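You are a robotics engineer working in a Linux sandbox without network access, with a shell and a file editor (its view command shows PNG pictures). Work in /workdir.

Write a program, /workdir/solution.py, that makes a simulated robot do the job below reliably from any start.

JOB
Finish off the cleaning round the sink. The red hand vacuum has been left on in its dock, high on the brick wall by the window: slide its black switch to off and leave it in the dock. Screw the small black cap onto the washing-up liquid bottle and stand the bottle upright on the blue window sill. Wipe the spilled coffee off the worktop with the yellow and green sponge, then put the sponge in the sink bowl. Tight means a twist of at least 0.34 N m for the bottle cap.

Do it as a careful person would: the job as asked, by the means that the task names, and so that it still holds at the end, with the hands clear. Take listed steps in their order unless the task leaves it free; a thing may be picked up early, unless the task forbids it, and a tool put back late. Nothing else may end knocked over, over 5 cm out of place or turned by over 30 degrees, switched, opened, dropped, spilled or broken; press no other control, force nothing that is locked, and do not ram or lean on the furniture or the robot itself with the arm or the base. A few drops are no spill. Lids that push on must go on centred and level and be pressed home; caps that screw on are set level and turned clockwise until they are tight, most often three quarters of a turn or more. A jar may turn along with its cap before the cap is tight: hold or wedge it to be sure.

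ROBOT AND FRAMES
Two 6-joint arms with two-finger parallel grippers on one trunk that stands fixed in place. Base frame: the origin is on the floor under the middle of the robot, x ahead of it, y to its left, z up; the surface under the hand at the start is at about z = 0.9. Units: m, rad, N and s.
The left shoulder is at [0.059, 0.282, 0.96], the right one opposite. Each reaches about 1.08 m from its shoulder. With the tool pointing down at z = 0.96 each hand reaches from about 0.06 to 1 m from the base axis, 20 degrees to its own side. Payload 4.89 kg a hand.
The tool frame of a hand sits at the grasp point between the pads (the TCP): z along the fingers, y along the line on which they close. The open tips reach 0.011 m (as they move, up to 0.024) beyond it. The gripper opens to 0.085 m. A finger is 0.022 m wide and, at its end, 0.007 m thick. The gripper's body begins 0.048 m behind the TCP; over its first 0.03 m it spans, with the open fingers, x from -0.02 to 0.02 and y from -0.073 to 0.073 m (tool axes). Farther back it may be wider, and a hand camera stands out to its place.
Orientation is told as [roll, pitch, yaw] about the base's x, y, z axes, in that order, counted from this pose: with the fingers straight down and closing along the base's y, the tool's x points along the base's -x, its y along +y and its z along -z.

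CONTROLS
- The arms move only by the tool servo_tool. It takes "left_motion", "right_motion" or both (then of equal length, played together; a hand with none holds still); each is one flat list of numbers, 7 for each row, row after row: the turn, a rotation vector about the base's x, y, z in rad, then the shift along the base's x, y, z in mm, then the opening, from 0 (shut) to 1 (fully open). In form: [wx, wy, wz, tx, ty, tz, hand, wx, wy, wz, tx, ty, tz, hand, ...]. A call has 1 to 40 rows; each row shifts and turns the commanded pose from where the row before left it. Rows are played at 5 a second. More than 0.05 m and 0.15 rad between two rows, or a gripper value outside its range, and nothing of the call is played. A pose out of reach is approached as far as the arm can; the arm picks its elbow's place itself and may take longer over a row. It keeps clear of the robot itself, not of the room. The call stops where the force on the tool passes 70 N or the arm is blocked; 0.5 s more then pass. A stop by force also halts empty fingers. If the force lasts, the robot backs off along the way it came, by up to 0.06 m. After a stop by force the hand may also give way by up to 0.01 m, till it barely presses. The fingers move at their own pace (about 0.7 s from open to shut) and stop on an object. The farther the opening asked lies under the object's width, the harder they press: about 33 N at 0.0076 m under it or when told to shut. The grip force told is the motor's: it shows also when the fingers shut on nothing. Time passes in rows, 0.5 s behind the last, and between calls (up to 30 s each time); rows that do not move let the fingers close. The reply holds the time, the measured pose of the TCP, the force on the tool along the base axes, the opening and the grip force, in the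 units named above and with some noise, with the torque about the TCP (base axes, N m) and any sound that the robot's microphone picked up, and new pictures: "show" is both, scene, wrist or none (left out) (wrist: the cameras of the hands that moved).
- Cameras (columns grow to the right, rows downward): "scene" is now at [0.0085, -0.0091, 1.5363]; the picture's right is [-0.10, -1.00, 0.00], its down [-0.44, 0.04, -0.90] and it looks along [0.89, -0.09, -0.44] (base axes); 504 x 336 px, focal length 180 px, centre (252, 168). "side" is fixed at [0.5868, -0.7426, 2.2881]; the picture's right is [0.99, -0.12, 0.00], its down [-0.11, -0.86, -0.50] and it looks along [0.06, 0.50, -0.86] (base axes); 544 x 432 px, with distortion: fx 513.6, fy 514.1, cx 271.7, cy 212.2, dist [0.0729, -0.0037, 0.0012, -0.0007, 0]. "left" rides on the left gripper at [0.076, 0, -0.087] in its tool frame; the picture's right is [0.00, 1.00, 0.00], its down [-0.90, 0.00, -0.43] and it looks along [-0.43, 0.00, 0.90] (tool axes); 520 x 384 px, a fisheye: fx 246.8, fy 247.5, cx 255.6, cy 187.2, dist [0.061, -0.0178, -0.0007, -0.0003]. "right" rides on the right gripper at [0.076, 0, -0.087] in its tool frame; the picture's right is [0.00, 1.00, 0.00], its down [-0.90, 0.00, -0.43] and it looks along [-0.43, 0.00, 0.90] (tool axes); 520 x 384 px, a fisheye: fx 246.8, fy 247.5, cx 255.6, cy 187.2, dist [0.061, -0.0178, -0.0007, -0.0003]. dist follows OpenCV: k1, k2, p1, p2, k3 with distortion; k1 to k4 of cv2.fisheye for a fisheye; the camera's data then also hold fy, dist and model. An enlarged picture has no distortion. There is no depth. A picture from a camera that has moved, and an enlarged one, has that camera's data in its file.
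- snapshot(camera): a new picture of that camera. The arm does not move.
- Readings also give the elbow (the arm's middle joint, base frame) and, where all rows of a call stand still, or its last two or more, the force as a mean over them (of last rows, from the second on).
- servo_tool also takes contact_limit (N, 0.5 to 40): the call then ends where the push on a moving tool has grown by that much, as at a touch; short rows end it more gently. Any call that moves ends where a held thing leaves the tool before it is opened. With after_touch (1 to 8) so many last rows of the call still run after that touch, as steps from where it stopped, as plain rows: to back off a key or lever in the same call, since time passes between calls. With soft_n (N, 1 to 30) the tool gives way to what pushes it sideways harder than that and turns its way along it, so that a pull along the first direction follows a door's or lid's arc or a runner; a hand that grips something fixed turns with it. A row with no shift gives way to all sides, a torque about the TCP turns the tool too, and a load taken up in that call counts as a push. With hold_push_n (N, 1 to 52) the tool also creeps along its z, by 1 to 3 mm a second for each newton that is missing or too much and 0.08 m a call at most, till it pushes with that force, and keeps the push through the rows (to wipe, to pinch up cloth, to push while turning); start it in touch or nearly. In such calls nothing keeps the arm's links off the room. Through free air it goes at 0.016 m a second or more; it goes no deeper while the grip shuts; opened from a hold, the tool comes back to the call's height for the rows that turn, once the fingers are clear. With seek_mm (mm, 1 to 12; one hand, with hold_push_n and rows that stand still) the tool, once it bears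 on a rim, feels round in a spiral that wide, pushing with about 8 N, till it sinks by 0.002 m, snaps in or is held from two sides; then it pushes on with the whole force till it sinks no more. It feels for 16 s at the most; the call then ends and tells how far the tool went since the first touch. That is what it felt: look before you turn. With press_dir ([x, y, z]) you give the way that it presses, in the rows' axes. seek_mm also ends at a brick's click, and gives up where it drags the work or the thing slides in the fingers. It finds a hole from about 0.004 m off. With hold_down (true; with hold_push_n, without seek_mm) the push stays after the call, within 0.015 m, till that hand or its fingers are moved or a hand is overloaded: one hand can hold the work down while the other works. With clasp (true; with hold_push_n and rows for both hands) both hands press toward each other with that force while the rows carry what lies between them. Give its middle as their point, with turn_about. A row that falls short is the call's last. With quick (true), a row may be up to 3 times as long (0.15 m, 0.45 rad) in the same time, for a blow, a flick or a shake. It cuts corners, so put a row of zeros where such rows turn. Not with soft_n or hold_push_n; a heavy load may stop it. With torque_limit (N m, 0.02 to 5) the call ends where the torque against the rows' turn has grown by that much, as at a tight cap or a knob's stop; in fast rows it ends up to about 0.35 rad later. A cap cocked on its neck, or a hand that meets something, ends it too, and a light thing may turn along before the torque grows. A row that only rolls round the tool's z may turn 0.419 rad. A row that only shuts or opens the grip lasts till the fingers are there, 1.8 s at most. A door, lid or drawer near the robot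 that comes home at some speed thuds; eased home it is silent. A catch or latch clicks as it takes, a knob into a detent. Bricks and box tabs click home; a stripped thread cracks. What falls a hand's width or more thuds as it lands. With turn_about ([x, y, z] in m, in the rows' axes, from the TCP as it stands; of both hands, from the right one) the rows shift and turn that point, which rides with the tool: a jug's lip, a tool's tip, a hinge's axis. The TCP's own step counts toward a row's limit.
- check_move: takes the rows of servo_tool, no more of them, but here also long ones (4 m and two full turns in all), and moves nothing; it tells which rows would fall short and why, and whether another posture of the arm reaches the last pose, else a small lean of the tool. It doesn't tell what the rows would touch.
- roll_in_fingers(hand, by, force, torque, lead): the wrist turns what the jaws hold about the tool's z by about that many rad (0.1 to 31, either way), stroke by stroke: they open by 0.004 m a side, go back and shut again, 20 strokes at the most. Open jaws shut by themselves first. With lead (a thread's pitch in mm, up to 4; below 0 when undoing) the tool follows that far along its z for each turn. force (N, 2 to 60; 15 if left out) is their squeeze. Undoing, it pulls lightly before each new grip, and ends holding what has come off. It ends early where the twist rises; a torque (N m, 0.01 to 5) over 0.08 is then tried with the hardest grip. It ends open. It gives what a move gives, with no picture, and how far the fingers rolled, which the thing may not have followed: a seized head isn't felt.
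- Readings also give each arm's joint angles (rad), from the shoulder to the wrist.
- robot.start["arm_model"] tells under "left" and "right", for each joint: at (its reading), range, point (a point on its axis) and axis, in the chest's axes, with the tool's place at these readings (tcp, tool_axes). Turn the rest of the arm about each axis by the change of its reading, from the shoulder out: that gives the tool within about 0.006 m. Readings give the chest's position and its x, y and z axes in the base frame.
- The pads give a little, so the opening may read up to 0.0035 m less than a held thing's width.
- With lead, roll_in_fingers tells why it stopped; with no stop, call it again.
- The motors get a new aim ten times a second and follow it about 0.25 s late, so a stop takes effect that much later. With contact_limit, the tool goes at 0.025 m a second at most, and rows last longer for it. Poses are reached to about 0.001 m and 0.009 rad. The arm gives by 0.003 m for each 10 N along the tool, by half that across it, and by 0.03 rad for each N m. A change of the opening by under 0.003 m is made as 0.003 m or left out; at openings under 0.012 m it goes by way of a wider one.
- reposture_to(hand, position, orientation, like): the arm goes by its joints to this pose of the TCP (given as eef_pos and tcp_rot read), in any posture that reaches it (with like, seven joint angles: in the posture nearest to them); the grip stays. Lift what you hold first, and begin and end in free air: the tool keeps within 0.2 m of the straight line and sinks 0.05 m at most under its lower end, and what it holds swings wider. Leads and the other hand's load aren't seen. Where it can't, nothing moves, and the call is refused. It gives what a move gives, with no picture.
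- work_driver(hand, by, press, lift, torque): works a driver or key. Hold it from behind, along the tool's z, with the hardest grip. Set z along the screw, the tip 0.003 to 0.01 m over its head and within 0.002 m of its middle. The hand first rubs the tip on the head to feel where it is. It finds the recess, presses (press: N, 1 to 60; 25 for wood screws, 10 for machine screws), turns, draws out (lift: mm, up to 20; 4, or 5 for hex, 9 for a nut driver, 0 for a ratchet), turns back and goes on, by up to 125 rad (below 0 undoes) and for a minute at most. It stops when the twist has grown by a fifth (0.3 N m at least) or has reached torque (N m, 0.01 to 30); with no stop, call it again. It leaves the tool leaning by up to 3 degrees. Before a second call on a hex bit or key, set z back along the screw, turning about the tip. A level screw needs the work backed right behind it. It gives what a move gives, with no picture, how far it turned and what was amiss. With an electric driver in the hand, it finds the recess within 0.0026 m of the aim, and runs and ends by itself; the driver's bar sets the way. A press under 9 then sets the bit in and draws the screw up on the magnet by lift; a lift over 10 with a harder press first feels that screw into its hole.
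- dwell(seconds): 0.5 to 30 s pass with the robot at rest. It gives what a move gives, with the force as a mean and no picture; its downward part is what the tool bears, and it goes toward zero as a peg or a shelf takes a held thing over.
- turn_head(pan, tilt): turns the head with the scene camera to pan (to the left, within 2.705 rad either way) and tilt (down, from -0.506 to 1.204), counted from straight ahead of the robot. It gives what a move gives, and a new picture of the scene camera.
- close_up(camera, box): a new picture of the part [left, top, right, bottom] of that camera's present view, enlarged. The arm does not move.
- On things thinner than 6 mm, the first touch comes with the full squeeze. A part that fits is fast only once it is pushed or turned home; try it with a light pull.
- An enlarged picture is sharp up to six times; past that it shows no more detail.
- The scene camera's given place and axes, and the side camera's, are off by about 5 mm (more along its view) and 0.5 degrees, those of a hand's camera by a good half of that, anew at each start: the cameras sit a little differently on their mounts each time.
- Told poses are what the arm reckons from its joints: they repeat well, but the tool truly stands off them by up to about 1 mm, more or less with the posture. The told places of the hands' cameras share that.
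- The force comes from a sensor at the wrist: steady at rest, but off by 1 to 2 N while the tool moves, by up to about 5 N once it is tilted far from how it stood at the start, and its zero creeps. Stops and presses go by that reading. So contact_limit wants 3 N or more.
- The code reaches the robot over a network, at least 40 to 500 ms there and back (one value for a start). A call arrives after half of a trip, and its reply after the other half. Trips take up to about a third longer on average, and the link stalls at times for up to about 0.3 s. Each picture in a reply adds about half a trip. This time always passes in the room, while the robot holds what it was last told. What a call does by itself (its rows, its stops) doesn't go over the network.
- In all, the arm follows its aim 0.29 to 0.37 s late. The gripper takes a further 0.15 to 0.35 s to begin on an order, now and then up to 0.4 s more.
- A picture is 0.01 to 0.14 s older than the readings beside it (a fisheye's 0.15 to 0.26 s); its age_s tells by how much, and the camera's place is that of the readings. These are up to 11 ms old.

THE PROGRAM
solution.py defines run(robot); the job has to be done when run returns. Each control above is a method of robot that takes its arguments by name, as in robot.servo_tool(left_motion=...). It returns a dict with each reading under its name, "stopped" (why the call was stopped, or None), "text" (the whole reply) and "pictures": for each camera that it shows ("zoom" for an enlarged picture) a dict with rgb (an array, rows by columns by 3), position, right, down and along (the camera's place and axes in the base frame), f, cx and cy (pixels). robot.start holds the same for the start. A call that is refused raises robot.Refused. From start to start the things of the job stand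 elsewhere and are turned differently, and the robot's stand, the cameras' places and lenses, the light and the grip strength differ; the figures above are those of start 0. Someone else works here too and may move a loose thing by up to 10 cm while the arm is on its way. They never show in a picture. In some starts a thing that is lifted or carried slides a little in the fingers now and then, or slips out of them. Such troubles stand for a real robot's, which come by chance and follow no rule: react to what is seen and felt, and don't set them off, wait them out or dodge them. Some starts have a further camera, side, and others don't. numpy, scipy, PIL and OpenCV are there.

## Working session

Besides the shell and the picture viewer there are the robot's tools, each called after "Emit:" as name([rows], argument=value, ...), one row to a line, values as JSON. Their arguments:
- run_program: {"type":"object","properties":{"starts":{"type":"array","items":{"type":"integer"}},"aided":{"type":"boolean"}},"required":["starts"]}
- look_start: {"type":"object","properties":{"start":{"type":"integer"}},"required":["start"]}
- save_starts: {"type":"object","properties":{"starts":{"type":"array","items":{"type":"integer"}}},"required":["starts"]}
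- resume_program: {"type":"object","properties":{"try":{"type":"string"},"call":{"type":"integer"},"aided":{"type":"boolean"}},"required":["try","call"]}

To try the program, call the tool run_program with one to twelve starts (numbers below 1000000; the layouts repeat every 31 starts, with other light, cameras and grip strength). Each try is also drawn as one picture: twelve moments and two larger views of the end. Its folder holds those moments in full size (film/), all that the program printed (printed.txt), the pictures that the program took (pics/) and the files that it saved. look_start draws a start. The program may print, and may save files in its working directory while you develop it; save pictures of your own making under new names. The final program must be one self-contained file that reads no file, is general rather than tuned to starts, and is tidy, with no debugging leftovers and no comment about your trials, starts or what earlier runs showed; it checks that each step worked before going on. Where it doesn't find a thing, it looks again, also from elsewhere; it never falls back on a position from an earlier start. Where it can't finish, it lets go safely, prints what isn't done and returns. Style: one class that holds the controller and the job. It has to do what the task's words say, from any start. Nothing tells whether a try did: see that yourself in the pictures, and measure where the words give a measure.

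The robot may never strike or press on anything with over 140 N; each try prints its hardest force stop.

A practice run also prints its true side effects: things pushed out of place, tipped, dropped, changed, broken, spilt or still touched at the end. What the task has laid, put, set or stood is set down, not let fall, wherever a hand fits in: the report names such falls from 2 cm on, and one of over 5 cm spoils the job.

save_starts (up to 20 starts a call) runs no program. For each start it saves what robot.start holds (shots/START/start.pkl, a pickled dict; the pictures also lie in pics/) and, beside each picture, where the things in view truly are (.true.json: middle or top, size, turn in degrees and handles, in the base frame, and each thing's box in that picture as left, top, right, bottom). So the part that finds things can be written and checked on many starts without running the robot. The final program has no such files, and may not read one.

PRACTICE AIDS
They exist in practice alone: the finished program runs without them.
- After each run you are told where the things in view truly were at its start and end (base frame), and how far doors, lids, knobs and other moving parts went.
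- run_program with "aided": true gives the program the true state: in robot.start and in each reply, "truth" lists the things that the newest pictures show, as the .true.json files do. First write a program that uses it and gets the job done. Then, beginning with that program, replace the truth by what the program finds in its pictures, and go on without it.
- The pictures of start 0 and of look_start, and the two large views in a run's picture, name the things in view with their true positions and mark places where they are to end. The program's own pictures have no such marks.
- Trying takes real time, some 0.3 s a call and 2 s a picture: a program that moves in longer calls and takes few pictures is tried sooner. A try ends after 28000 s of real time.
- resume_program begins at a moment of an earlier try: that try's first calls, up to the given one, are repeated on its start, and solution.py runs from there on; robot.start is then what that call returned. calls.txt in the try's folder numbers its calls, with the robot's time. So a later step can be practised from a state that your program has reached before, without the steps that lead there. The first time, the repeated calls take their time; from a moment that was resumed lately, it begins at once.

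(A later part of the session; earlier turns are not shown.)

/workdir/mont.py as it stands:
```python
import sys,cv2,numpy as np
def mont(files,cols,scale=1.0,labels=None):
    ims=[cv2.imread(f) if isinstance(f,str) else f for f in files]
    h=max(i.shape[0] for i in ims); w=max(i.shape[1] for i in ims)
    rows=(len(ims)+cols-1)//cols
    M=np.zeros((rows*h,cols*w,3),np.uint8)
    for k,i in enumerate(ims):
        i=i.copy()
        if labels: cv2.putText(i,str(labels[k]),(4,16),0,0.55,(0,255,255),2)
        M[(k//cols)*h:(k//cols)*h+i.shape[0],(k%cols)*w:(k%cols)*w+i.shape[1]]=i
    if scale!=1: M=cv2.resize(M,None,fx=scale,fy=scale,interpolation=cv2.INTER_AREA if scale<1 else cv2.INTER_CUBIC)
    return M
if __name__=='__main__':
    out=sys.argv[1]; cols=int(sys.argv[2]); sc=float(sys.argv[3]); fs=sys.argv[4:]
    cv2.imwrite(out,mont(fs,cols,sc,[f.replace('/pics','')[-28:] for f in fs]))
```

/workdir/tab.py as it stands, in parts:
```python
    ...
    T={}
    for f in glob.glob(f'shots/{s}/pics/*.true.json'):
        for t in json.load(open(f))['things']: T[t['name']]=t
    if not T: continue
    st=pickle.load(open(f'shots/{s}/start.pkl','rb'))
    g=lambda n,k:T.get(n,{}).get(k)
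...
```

View /workdir/v/a.png

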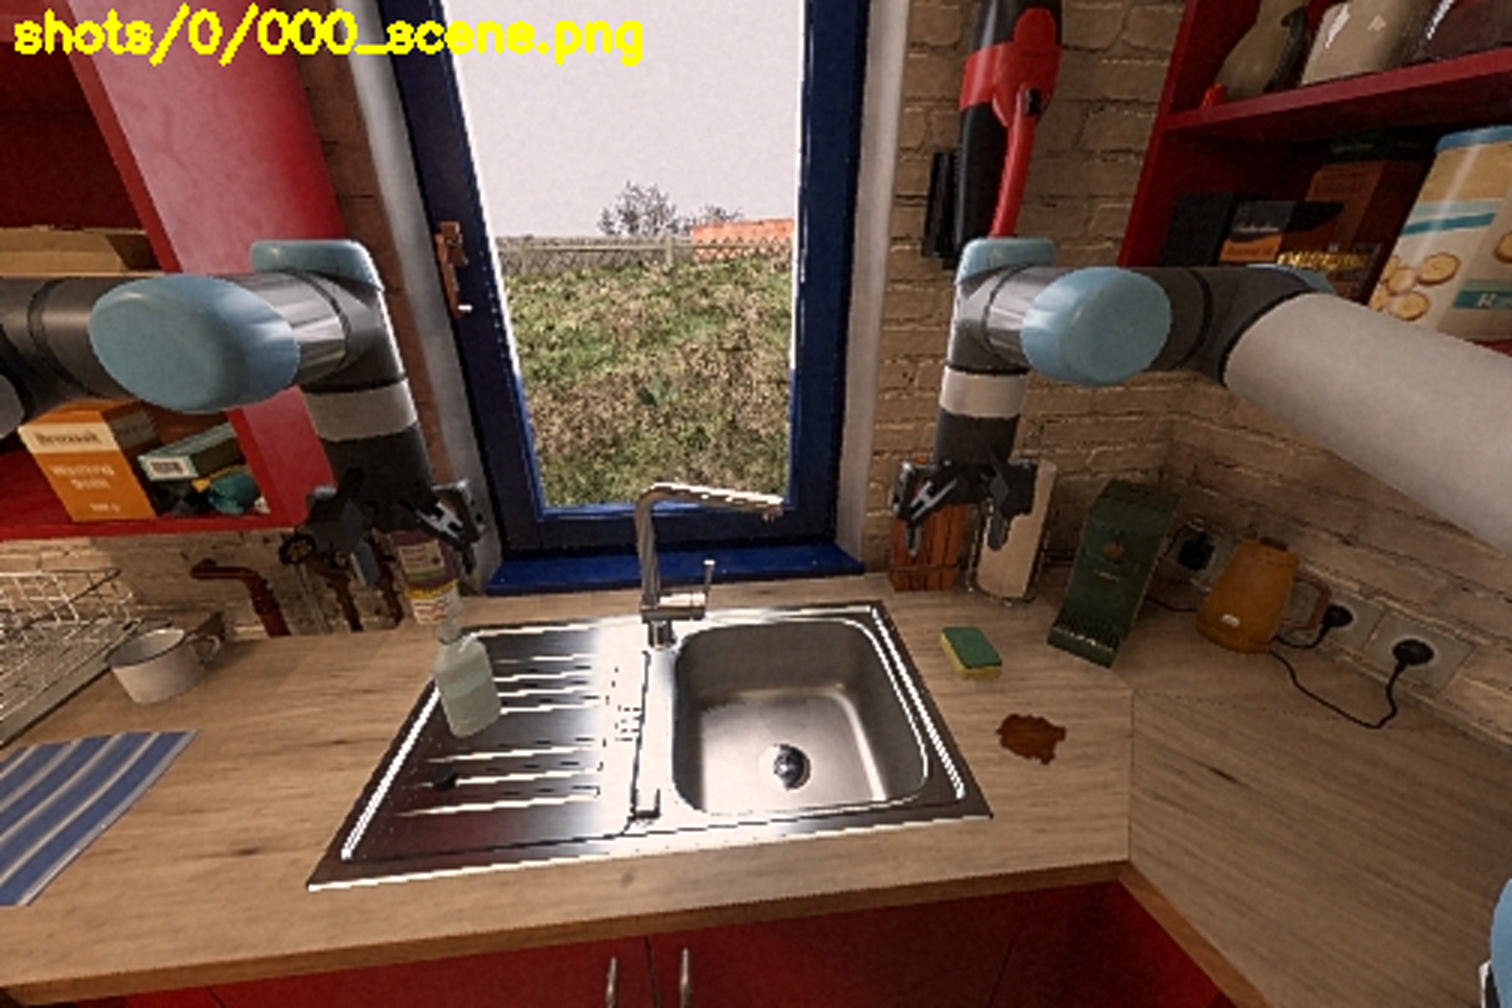

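View /workdir/v/b.png

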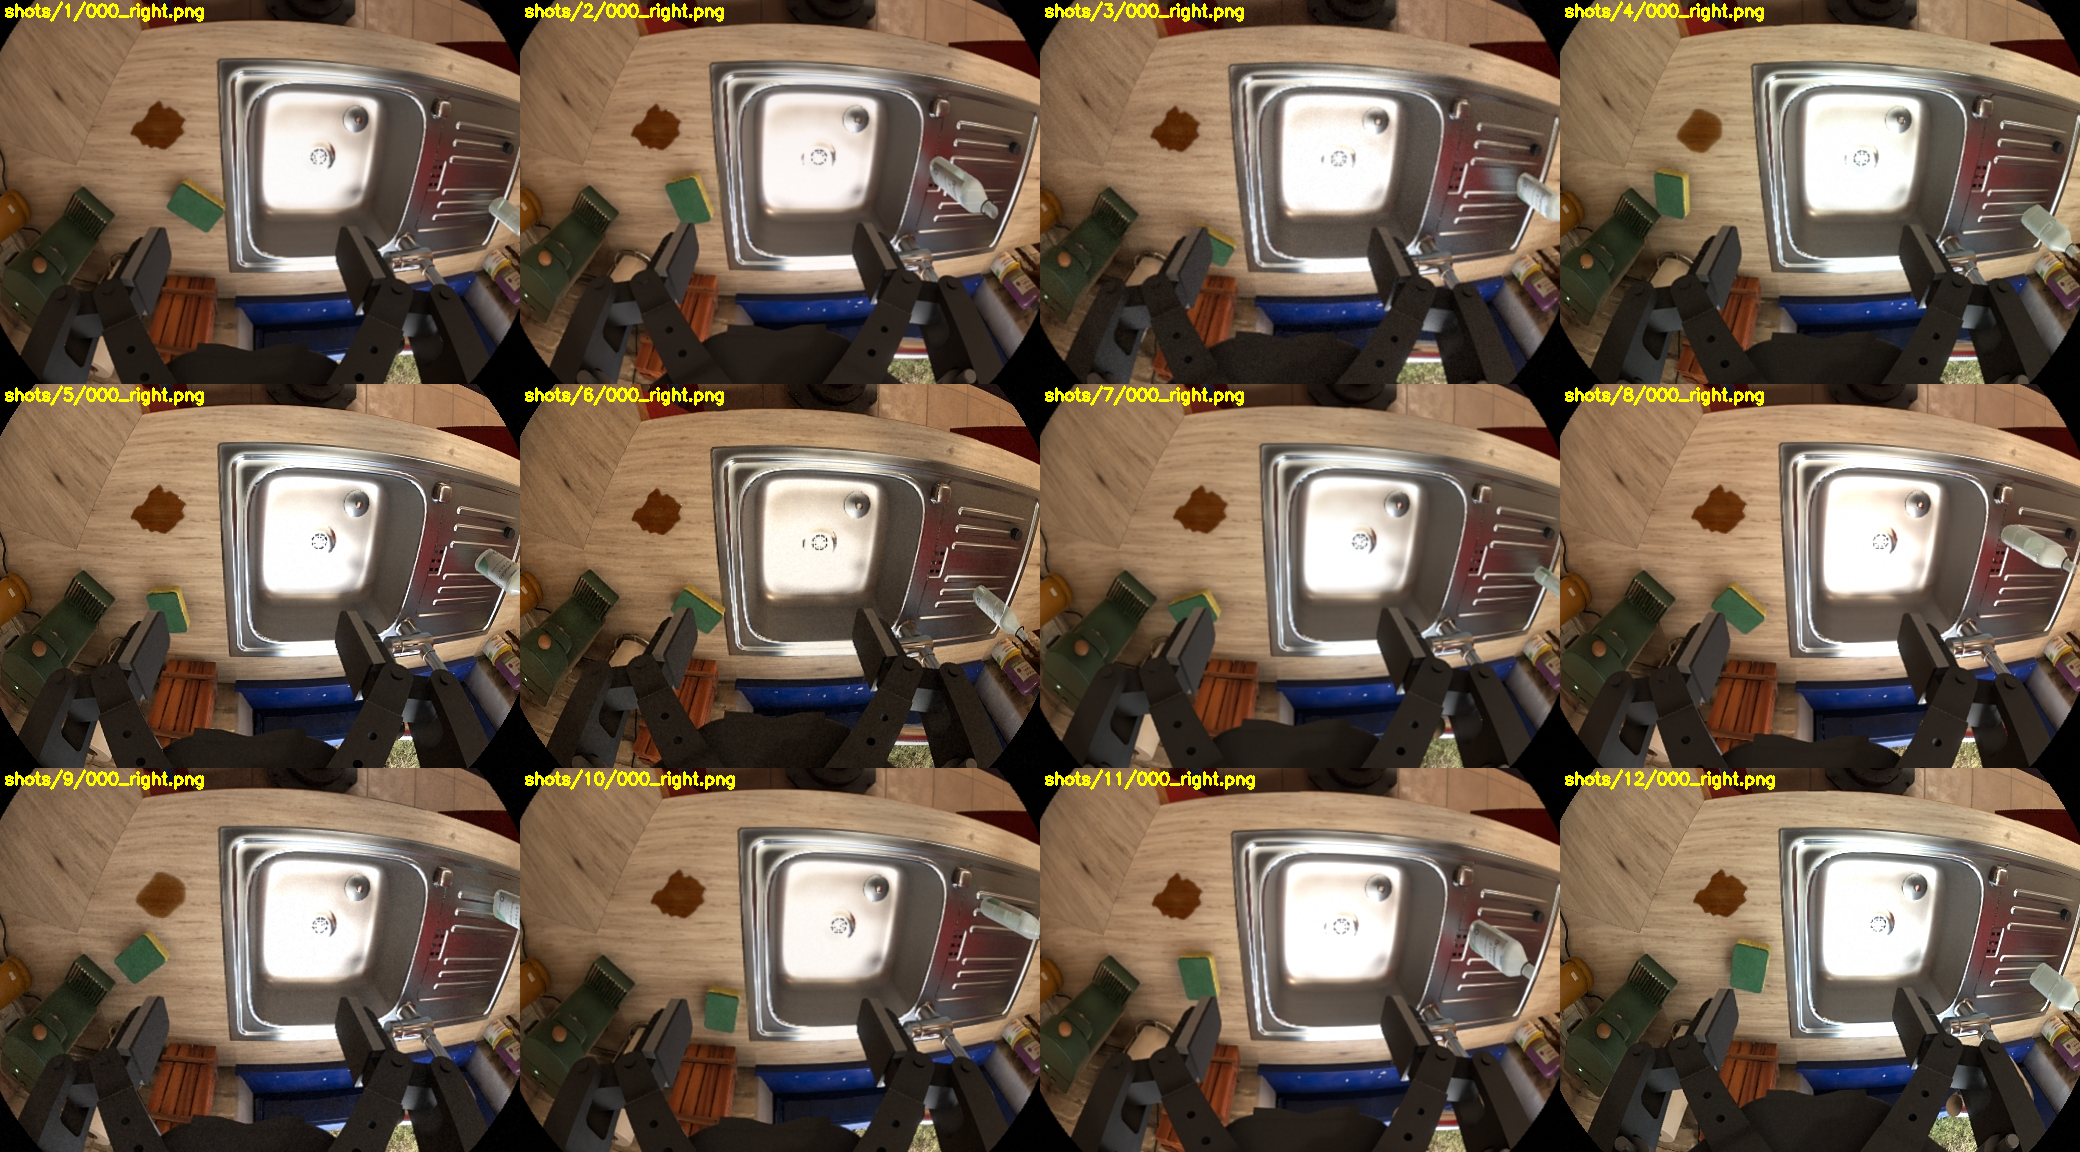

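View /workdir/v/c.png

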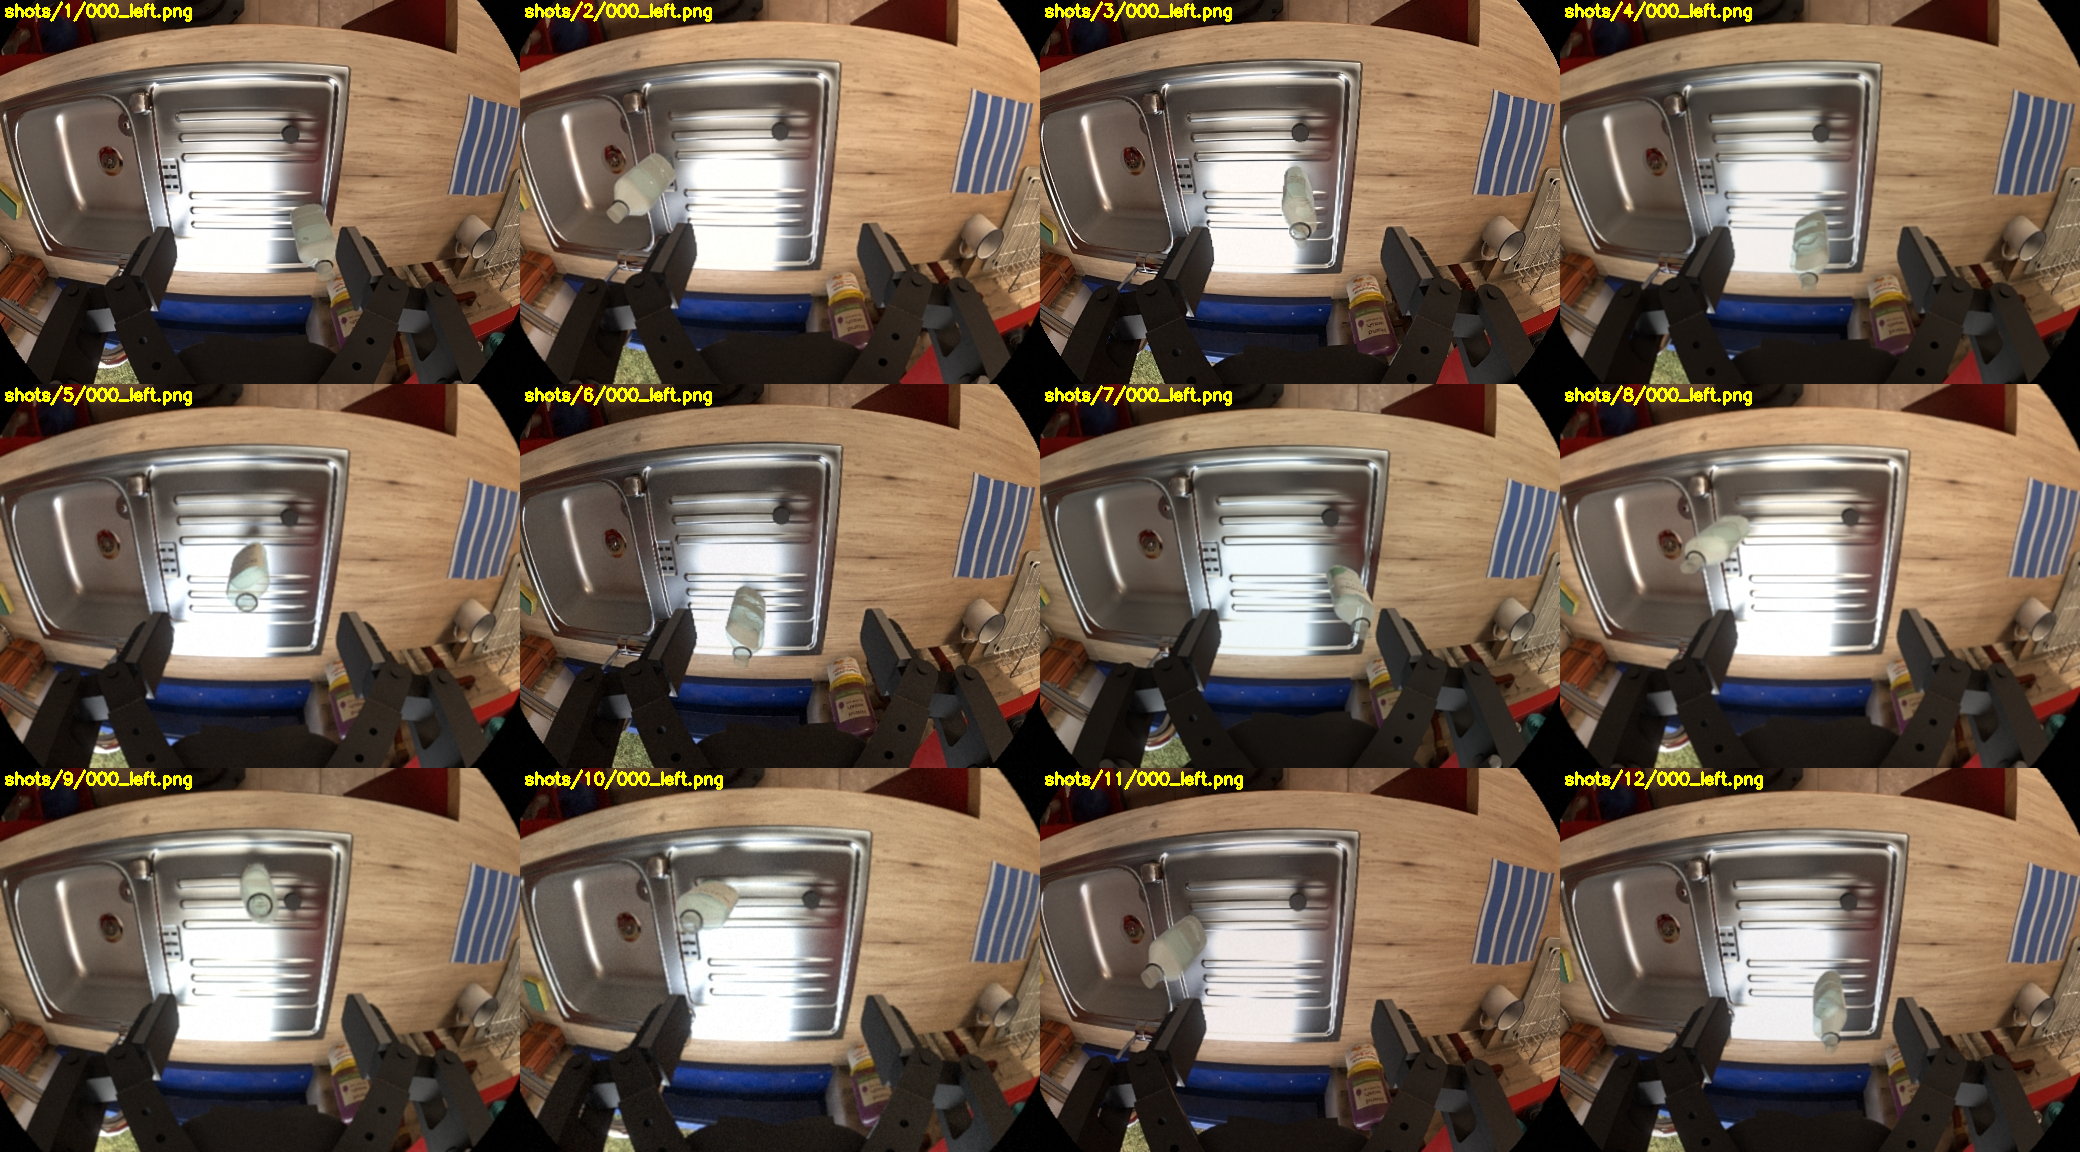

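```bash
cd /workdir; cat > solution.py <<'E'
import numpy as np
def run(robot):
    print(robot.start.keys())
    print(robot.start.get('truth'))
    r=robot.dwell(seconds=1); print(r['text'])
    r=robot.turn_head(pan=-0.5,tilt=-0.1); print(r['text'])
    r=robot.close_up(camera='scene',box=[192,88,312,248]); print(r['text'], {k:v for k,v in r['pictures']['zoom'].items() if k!='rgb'}, r['pictures']['zoom']['rgb'].shape)
    r=robot.close_up(camera='scene',box=[222,133,282,173]); print({k:v for k,v in r['pictures']['zoom'].items() if k!='rgb'}, r['pictures']['zoom']['rgb'].shape)
    r=robot.close_up(camera='side',box=[360,160,500,290])
    r=robot.turn_head(pan=0.45,tilt=0.7)
    r=robot.close_up(camera='scene',box=[192,118,312,218])
    r=robot.close_up(camera='left',box=[240,160,340,260]); print({k:v for k,v in r['pictures']['zoom'].items() if k!='rgb'}, r['pictures']['zoom']['rgb'].shape)
    r=robot.close_up(camera='left',box=[255,105,325,160])
    r=robot.turn_head(pan=1.2,tilt=0.2)
    r=robot.turn_head(pan=-1.2,tilt=0.2)
    r=robot.turn_head(pan=0,tilt=1.2)
E
```

```text
(no output)
```

Emit:
run_program(starts=[0], aided=true)

```text
start 0: the program ran to its end; ended at 12 s after 12 calls; force stops 0; side effects: sponge was laid on the spill, not wiped over it; picture: runs/003_start0/film.png
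truly, at the start (base frame, m): vacuum switch middle [0.809, -0.442, 1.683], slid to 0.009 (shut 0.0, open 0.009); washing-up liquid bottle middle [0.631, 0.336, 0.985], turned 134.0 degrees; window sill top [0.974, 0.05, 0.93], turned -90.0 degrees; sponge middle [0.678, -0.433, 0.916]; sink bowl top [0.631, -0.121, 0.74], turned -90.0 degrees; bottle cap middle [0.53, 0.34, 0.907], turned -90.0 degrees; roll of freezer bags middle [0.743, 0.553, 1.255], turned -90.0 degrees; tap spout middle [0.762, 0.033, 1.148], turned to 0.0 degrees (shut -15.0, open 95.0); waste knob middle [0.468, 0.079, 0.908], turned to -0.0 degrees (shut 0.0, open 70.0); roll of bin bags middle [0.743, 0.602, 1.257], turned -90.0 degrees; ice cube bag box middle [0.742, 0.602, 1.295], turned 0.0 degrees; washing soda box middle [0.685, 0.684, 1.298], turned -90.0 degrees; tap lever middle [0.784, -0.007, 1.012], turned to 0.0 degrees (shut 0.0, open 30.0); soap pump middle [0.896, 0.496, 1.134], slid to -0.0 (shut 0.0, open 0.013)
truly, at the end (base frame, m): vacuum switch middle [0.809, -0.442, 1.683], slid to 0.009 (shut 0.0, open 0.009); washing-up liquid bottle middle [0.631, 0.336, 0.985], turned 134.0 degrees; window sill top [0.974, 0.05, 0.93], turned -90.0 degrees; sponge middle [0.678, -0.433, 0.916]; sink bowl top [0.631, -0.121, 0.74], turned -90.0 degrees; bottle cap middle [0.53, 0.34, 0.907], turned -90.0 degrees; roll of freezer bags middle [0.743, 0.553, 1.255], turned -90.0 degrees; tap spout middle [0.762, 0.033, 1.148], turned to 0.0 degrees (shut -15.0, open 95.0); waste knob middle [0.468, 0.079, 0.908], turned to -0.0 degrees (shut 0.0, open 70.0); roll of bin bags middle [0.743, 0.602, 1.257], turned -90.0 degrees; ice cube bag box middle [0.742, 0.602, 1.295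], turned 0.0 degrees; washing soda box middle [0.685, 0.684, 1.298], turned -90.0 degrees; tap lever middle [0.784, -0.007, 1.012], turned to 0.0 degrees (shut 0.0, open 30.0); soap pump middle [0.896, 0.496, 1.134], slid to -0.0 (shut 0.0, open 0.013)
truly, parts that move: vacuum switch slides from 0 (shut) to 9 (open) mm: 9 at the start, 9 to 9 on the way, 9 at the end; tap spout turns from -15 (shut) to 95 (open) degrees: 0 at the start, 0 to 0 on the way, 0 at the end; waste knob turns from 0 (shut) to 70 (open) degrees: -0 at the start, -0 to -0 on the way, -0 at the end; tap lever turns from 0 (shut) to 30 (open) degrees: 0 at the start, 0 to 0 on the way, 0 at the end; soap pump slides from 0 (shut) to 13 (open) mm: -0 at the start, -0 to -0 on the way, -0 at the end
0.896, 0.496, 1.134], 'handles': [[0.9, 0.493, 1.141]], 'moves': 'slides', 'axis': [0.0, 0.0, -1.0], 'now': -0.0, 'shut_open': [0.0, 0.013]}]
t: 1.6
left_eef_pos: [0.5125, 0.2826, 1.23]
left_tcp_rot: [0.002, 0.0, 0.0]
left_contact_force: [-0.1, -0.2, -0.1]
left_mean force: [-0.01, -0.06, 0.0]
left_wrist_torque: [0.02, -0.01, -0.01]
left_width: 0.0851
left_grasp_force: 0.1
left_joint angles: [0.007, -0.066, 0.0, 1.412, 1.344, 1.573, 0.009]
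left_elbow: [0.032, 0.4129, 1.3839]
right_eef_pos: [0.5126, -0.2818, 1.2298]
right_tcp_rot: [0.0, -0.001, 0.0]
right_contact_force: [-0.1, 0.0, 0.1]
right_mean force: [-0.01, 0.0, 0.01]
right_wrist_torque: [0.0, -0.02, 0.0]
right_width: 0.0851
right_grasp_force: 0.0
right_joint angles: [0.009, -0.066, 0.0, 1.412, 1.346, 1.571, 0.009]
right_elbow: [0.0309, -0.4129, 1.3841]
chest position: [-0.0, -0.0001, 0.96]
chest axes: [[1.0, 0.0, 0.0], [0.0, 1.0, 0.0], [0.0, 0.0, 1.0]]
head pan, tilt: [-0.096, 0.456]
t: 3.0
left_eef_pos: [0.5125, 0.2826, 1.23]
left_tcp_rot: [0.002, 0.0, 0.0]
left_contact_force: [-0.1, -0.1, 0.2]
left_wrist_torque: [0.0, -0.01, -0.01]
left_width: 0.0851
left_grasp_force: 0.0
left_joint angles: [0.007, -0.066, 0.0, 1.412, 1.344, 1.573, 0.009]
left_elbow: [0.032, 0.4129, 1.3839]
right_eef_pos: [0.5126, -0.2818, 1.2297]
right_tcp_rot: [0.0, -0.001, 0.0]
right_contact_force: [-0.2, 0.0, 0.1]
right_wrist_torque: [-0.01, -0.03, 0.0]
right_width: 0.0851
right_grasp_force: 0.0
right_joint angles: [0.009, -0.066, 0.0, 1.412, 1.346, 1.571, 0.009]
right_elbow: [0.0319, -0.413, 1.3839]
chest position: [-0.0, -0.0001, 0.96]
chest axes: [[1.0, 0.0, 0.0], [0.0, 1.0, 0.0], [0.0, 0.0, 1.0]]
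head pan, tilt: [-0.497, -0.101]
2.10 times; it has an f, cx and cy of its own {'position': array([-0.0065, -0.0433,  1.5893]), 'right': array([-0.4779, -0.8784,  0.    ]), 'down': array([ 0.0885, -0.0481, -0.9949]), 'along': array([ 0.8739, -0.4755,  0.1007]), 'f': 378.2, 'cx': 252.0, 'cy': 168.0, 'age_s': 0.016} (336, 504, 3)
{'position': array([-0.0065, -0.0433,  1.5893]), 'right': array([-0.478 , -0.8784,  0.    ]), 'down': array([ 0.0885, -0.0482, -0.9949]), 'along': array([ 0.8739, -0.4755,  0.1007]), 'f': 1512.7, 'cx': 252.0, 'cy': 294.0, 'age_s': 0.046} (336, 504, 3)
{'position': array([0.435 , 0.2832, 1.3176]), 'right': array([-8.e-04,  1.e+00,  7.e-04]), 'down': array([9.025e-01, 5.000e-04, 4.306e-01]), 'along': array([ 4.306e-01,  9.000e-04, -9.025e-01]), 'f': 1216.7, 'cx': 78.6, 'cy': 139.5, 'age_s': 0.191} (520, 520, 3)
```

```bash
cd /workdir; ls runs runs/003_start0 runs/003_start0/pics; cat runs/003_start0/calls.txt; python3 mont.py v/a.png 3 1.2 $(ls runs/003_start0/pics/*.png | grep -v 000_)
```

```text
runs:
003_start0

runs/003_start0:
calls.txt
film
film.png
pics
printed.txt
solution.py

runs/003_start0/pics:
000_left.json
000_left.png
000_right.json
000_right.png
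000_scene.json
000_scene.png
000_side.json
000_side.png
002_scene.json
002_scene.png
003_zoom.json
003_zoom.png
004_zoom.json
004_zoom.png
005_zoom.json
005_zoom.png
006_scene.json
006_scene.png
007_zoom.json
007_zoom.png
008_zoom.json
008_zoom.png
009_zoom.json
009_zoom.png
010_scene.json
010_scene.png
011_scene.json
011_scene.png
012_scene.json
012_scene.png
1 1.6 s dwell
2 3.0 s turn_head
3 3.1 s close_up
4 3.3 s close_up
5 3.4 s close_up
6 5.2 s turn_head
7 5.3 s close_up
8 5.4 s close_up
9 5.5 s close_up
10 7.2 s turn_head
11 9.9 s turn_head
12 11.8 s turn_head
```

View /workdir/v/a.png

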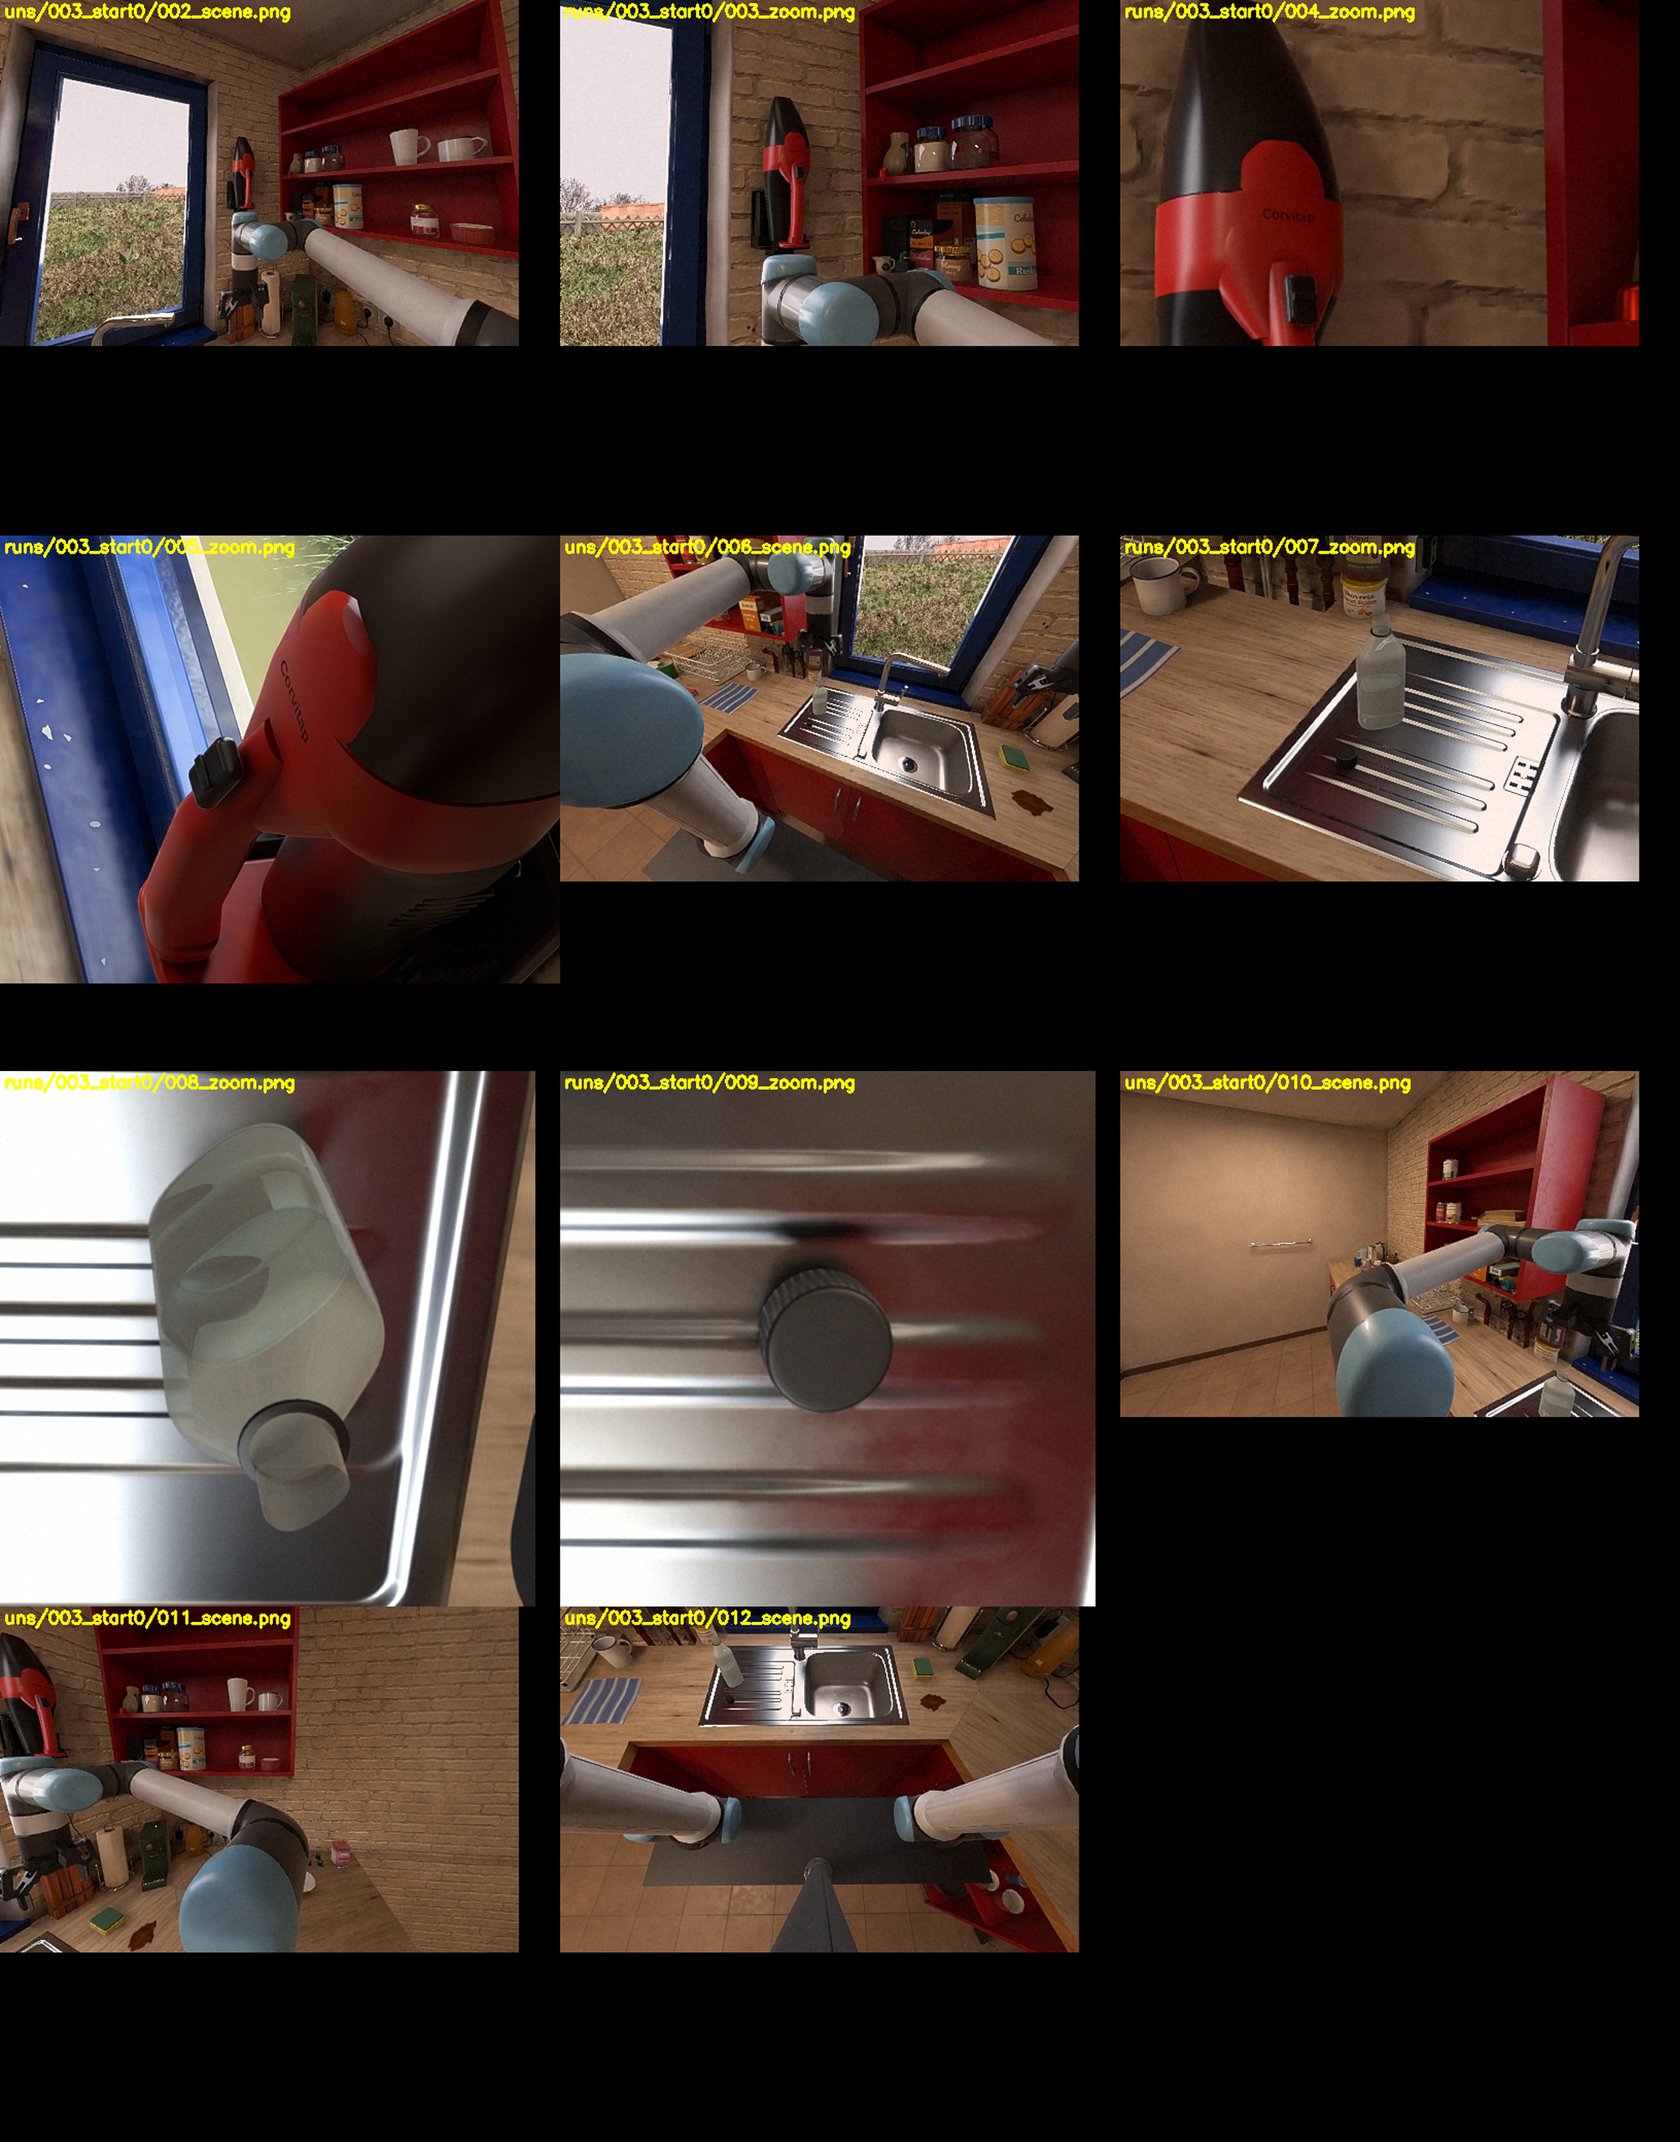

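View /workdir/runs/003_start0/film.png

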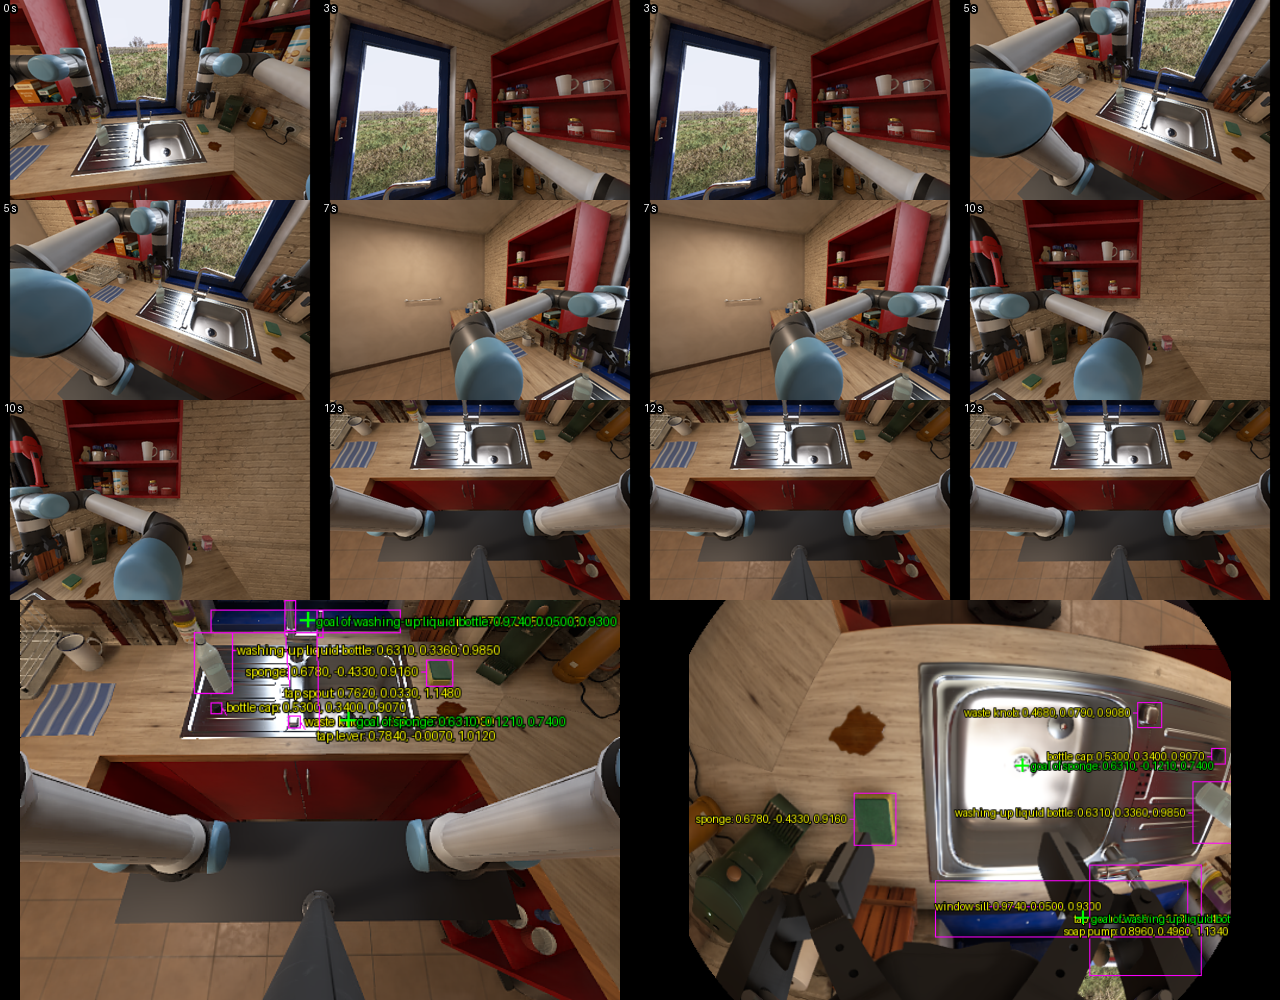

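```bash
cd /workdir; cat > dev.py <<'E'
import json,glob,pickle,cv2,numpy as np
from scipy.spatial.transform import Rotation as Rot
from mont import mont
def load(path):
    path=path.replace('.png','')
    d=json.load(open(path+'.json'))
    for k in ('position','right','down','along','dist'):
        if k in d: d[k]=np.array(d[k],float)
    d['rgb']=cv2.imread(path+'.png')[:,:,::-1].copy()
    return d
def axes(p): return np.array([p['right'],p['down'],p['along']])
def project(p,P):
    c=(np.asarray(P,float)-p['position'])@axes(p).T
    x,y,z=c[...,0],c[...,1],c[...,2]
    m=p.get('model')
    if m=='fisheye':
        r=np.hypot(x,y)+1e-12; t=np.arctan2(r,z); k=p['dist']
        s=t*(1+k[0]*t**2+k[1]*t**4+k[2]*t**6+k[3]*t**8)/r
        a,b=x*s,y*s
    else:
        a,b=x/z,y/z
        if m=='radial':
            k1,k2,p1,p2,k3=p['dist']; r2=a*a+b*b; s=1+k1*r2+k2*r2**2+k3*r2**3
            a,b=a*s+2*p1*a*b+p2*(r2+2*a*a), b*s+p1*(r2+2*b*b)+2*p2*a*b
    return np.stack([p['cx']+p['f']*a,p['cy']+p.get('fy',p['f'])*b],-1)
def rays(p,uv):
    uv=np.asarray(uv,float); sh=uv.shape[:-1]; uv=uv.reshape(-1,2)
    K=np.array([[p['f'],0,p['cx']],[0,p.get('fy',p['f']),p['cy']],[0,0,1]])
    m=p.get('model')
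    if m=='fisheye': n=cv2.fisheye.undistortPoints(uv[:,None],K,np.array(p['dist'],float))[:,0]
    elif m=='radial': n=cv2.undistortPoints(uv[:,None],K,np.array(p['dist'],float))[:,0]
    else: n=(uv-[p['cx'],p['cy']])/p['f']
    d=np.c_[n,np.ones(len(n))]@axes(p); d/=np.linalg.norm(d,axis=1)[:,None]
    return d.reshape(sh+(3,))
def hit(p,uv,val,ax=2):
    d=rays(p,uv); t=(val-p['position'][ax])/d[...,ax]
    return p['position']+d*t[...,None]
def tri(obs):
    A=np.zeros((3,3)); b=np.zeros(3)
    for p,uv in obs:
        d=rays(p,uv); M=np.eye(3)-np.outer(d,d); A+=M; b+=M@p['position']
    X=np.linalg.solve(A,b)
    return X,[float(np.linalg.norm(project(p,X)-uv)) for p,uv in obs]
def warp(p,origin,ex,ey,w,h):
    u,v=np.meshgrid(np.arange(w),np.arange(h))
    P=np.array(origin)+u[...,None]*np.array(ex)+v[...,None]*np.array(ey)
    uv=project(p,P).astype(np.float32)
    return cv2.remap(p['rgb'],uv[...,0],uv[...,1],cv2.INTER_LINEAR)
def grid(img,x0,dx,y0,dy,step):
    """label a warped picture: column value x0+dx*u, row value y0+dy*v"""
    img=img.copy(); h,w=img.shape[:2]
    for val in np.arange(np.ceil(min(x0,x0+dx*w)/step),np.floor(max(x0,x0+dx*w)/step)+1)*step:
        u=int(round((val-x0)/dx)); o=img.copy(); cv2.line(o,(u,0),(u,h),(0,255,255),1); img=cv2.addWeighted(o,.3,img,.7,0); cv2.putText(img,f'{val:.2f}',(u+2,12),0,.4,(255,255,0),1)
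    for val in np.arange(np.ceil(min(y0,y0+dy*h)/step),np.floor(max(y0,y0+dy*h)/step)+1)*step:
        v=int(round((val-y0)/dy)); o=img.copy(); cv2.line(o,(0,v),(w,v),(0,255,255),1); img=cv2.addWeighted(o,.3,img,.7,0); cv2.putText(img,f'{val:.2f}',(2,v-2),0,.4,(255,255,0),1)
    return img
def save(path,rgb): cv2.imwrite(path,np.ascontiguousarray(rgb[...,::-1]))
def truth(s):
    T={}
    for f in glob.glob(f'shots/{s}/pics/*.true.json'):
        for t in json.load(open(f))['things']: T[t['name']]=t
    return T
def start(s): return pickle.load(open(f'shots/{s}/start.pkl','rb'))
DOWN=np.diag([-1.,1,-1])
def tool(yaw=0,tilt=0,roll=0):
    return Rot.from_euler('ZYZ',[yaw,-tilt,roll],degrees=True).as_matrix()@DOWN
class Arm:
    def __init__(s,m,chest=(0,0,0.96)):
        s.idx=[0,1,3,4,5,6]
        s.at=np.array(m['at'])[s.idx]; s.pt=np.array(m['point'])[s.idx]+chest; s.ax=np.array(m['axis'])[s.idx]; s.ax/=np.linalg.norm(s.ax,axis=1)[:,None]
        s.tcp=np.array(m['tcp'])+chest; s.R=Rot.from_matrix(np.array(m['tool_axes']).T).as_matrix(); s.rng=np.array(m['range'])[s.idx]
    def fk(s,q):
        R=np.eye(3); t=np.zeros(3); pts=[]; axs=[]
        for i in range(6):
            pts.append(R@s.pt[i]+t); axs.append(R@s.ax[i])
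            Ri=Rot.from_rotvec(s.ax[i]*(q[i]-s.at[i])).as_matrix()
            t=t+R@(s.pt[i]-Ri@s.pt[i]); R=R@Ri
        return R@s.tcp+t,R@s.R,np.array(pts),np.array(axs)
    def ik(s,p,R,q=None,n=60):
        q=np.array(s.at if q is None else q,float)
        for _ in range(n):
            P,Rq,pts,axs=s.fk(q)
            e=np.r_[np.array(p)-P,0.3*Rot.from_matrix(R@Rq.T).as_rotvec()]
            if np.linalg.norm(e)<1e-5: break
            J=np.vstack([np.cross(axs,P-pts).T,0.3*axs.T])
            dq=np.linalg.solve(J.T@J+1e-4*np.eye(6),J.T@e); dq*=min(1,0.3/np.abs(dq).max())
            q=np.clip(q+dq,s.rng[:,0],s.rng[:,1])
        return q,np.linalg.norm(e)
E
cat > t1.py <<'E'
from dev import *
st=start(0); P=st['pictures']
ims=[]
for n in ['left','right']:
    im=warp(P[n],(1.0,0.7,0.9),(0,-0.0015,0),(-0.0015,0,0),1000,480)
    ims.append(grid(im,0.7,-0.0015,1.0,-0.0015,0.1))
save('v/a.png',np.vstack(ims))
A=Arm(st['arm_model']['right'])
for t in (80,90,100,110,120):
  for y in (-0.44,-0.54):
    q,e=A.ik((0.78,y,1.70),tool(0,t)); print(t,y,q.round(2),round(e,4),A.fk(q)[2][2:5].round(3).tolist())
E
python3 t1.py; python3 mont.py v/b.png 4 0.75 shots/{1,2,3,4,5,6,7,8,9,10,11,12}/pics/000_side.png
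```

```text
80 -0.44 [-0.32  0.52  0.12  2.02  1.25 -0.06] 0.0 [[0.263, -0.481, 1.329], [0.484, -0.555, 1.644], [0.524, -0.434, 1.644]]
80 -0.54 [-0.52  0.64  0.03  1.91  1.06 -0.1 ] 0.0755 [[0.284, -0.54, 1.301], [0.497, -0.661, 1.607], [0.56, -0.551, 1.607]]
90 -0.44 [-0.33  0.36  0.54  2.47  1.24 -0.  ] 0.0 [[0.206, -0.462, 1.357], [0.497, -0.56, 1.6], [0.538, -0.44, 1.6]]
90 -0.54 [-0.52  0.42  0.45  2.44  1.05 -0.  ] 0.0 [[0.215, -0.501, 1.348], [0.475, -0.65, 1.6], [0.538, -0.54, 1.6]]
100 -0.44 [-0.32  0.35  0.69  2.79  1.25  0.06] 0.0 [[0.199, -0.459, 1.36], [0.519, -0.566, 1.56], [0.559, -0.446, 1.56]]
100 -0.54 [-0.52  0.4   0.61  2.78  1.06  0.1 ] 0.0 [[0.208, -0.496, 1.351], [0.496, -0.66, 1.56], [0.559, -0.55, 1.56]]
110 -0.44 [-0.32  0.38  0.75  3.06  1.27  0.11] 0.0 [[0.211, -0.462, 1.355], [0.547, -0.572, 1.524], [0.586, -0.451, 1.524]]
110 -0.54 [-0.51  0.43  0.66  3.06  1.1   0.19] 0.0 [[0.22, -0.501, 1.346], [0.525, -0.67, 1.525], [0.586, -0.559, 1.525]]
120 -0.44 [-0.3   0.44  0.74  3.29  1.31  0.16] 0.0 [[0.236, -0.468, 1.344], [0.582, -0.577, 1.493], [0.62, -0.456, 1.493]]
120 -0.54 [-0.49  0.5   0.64  3.29  1.15  0.26] 0.0 [[0.244, -0.51, 1.332], [0.559, -0.678, 1.495], [0.619, -0.566, 1.495]]
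```

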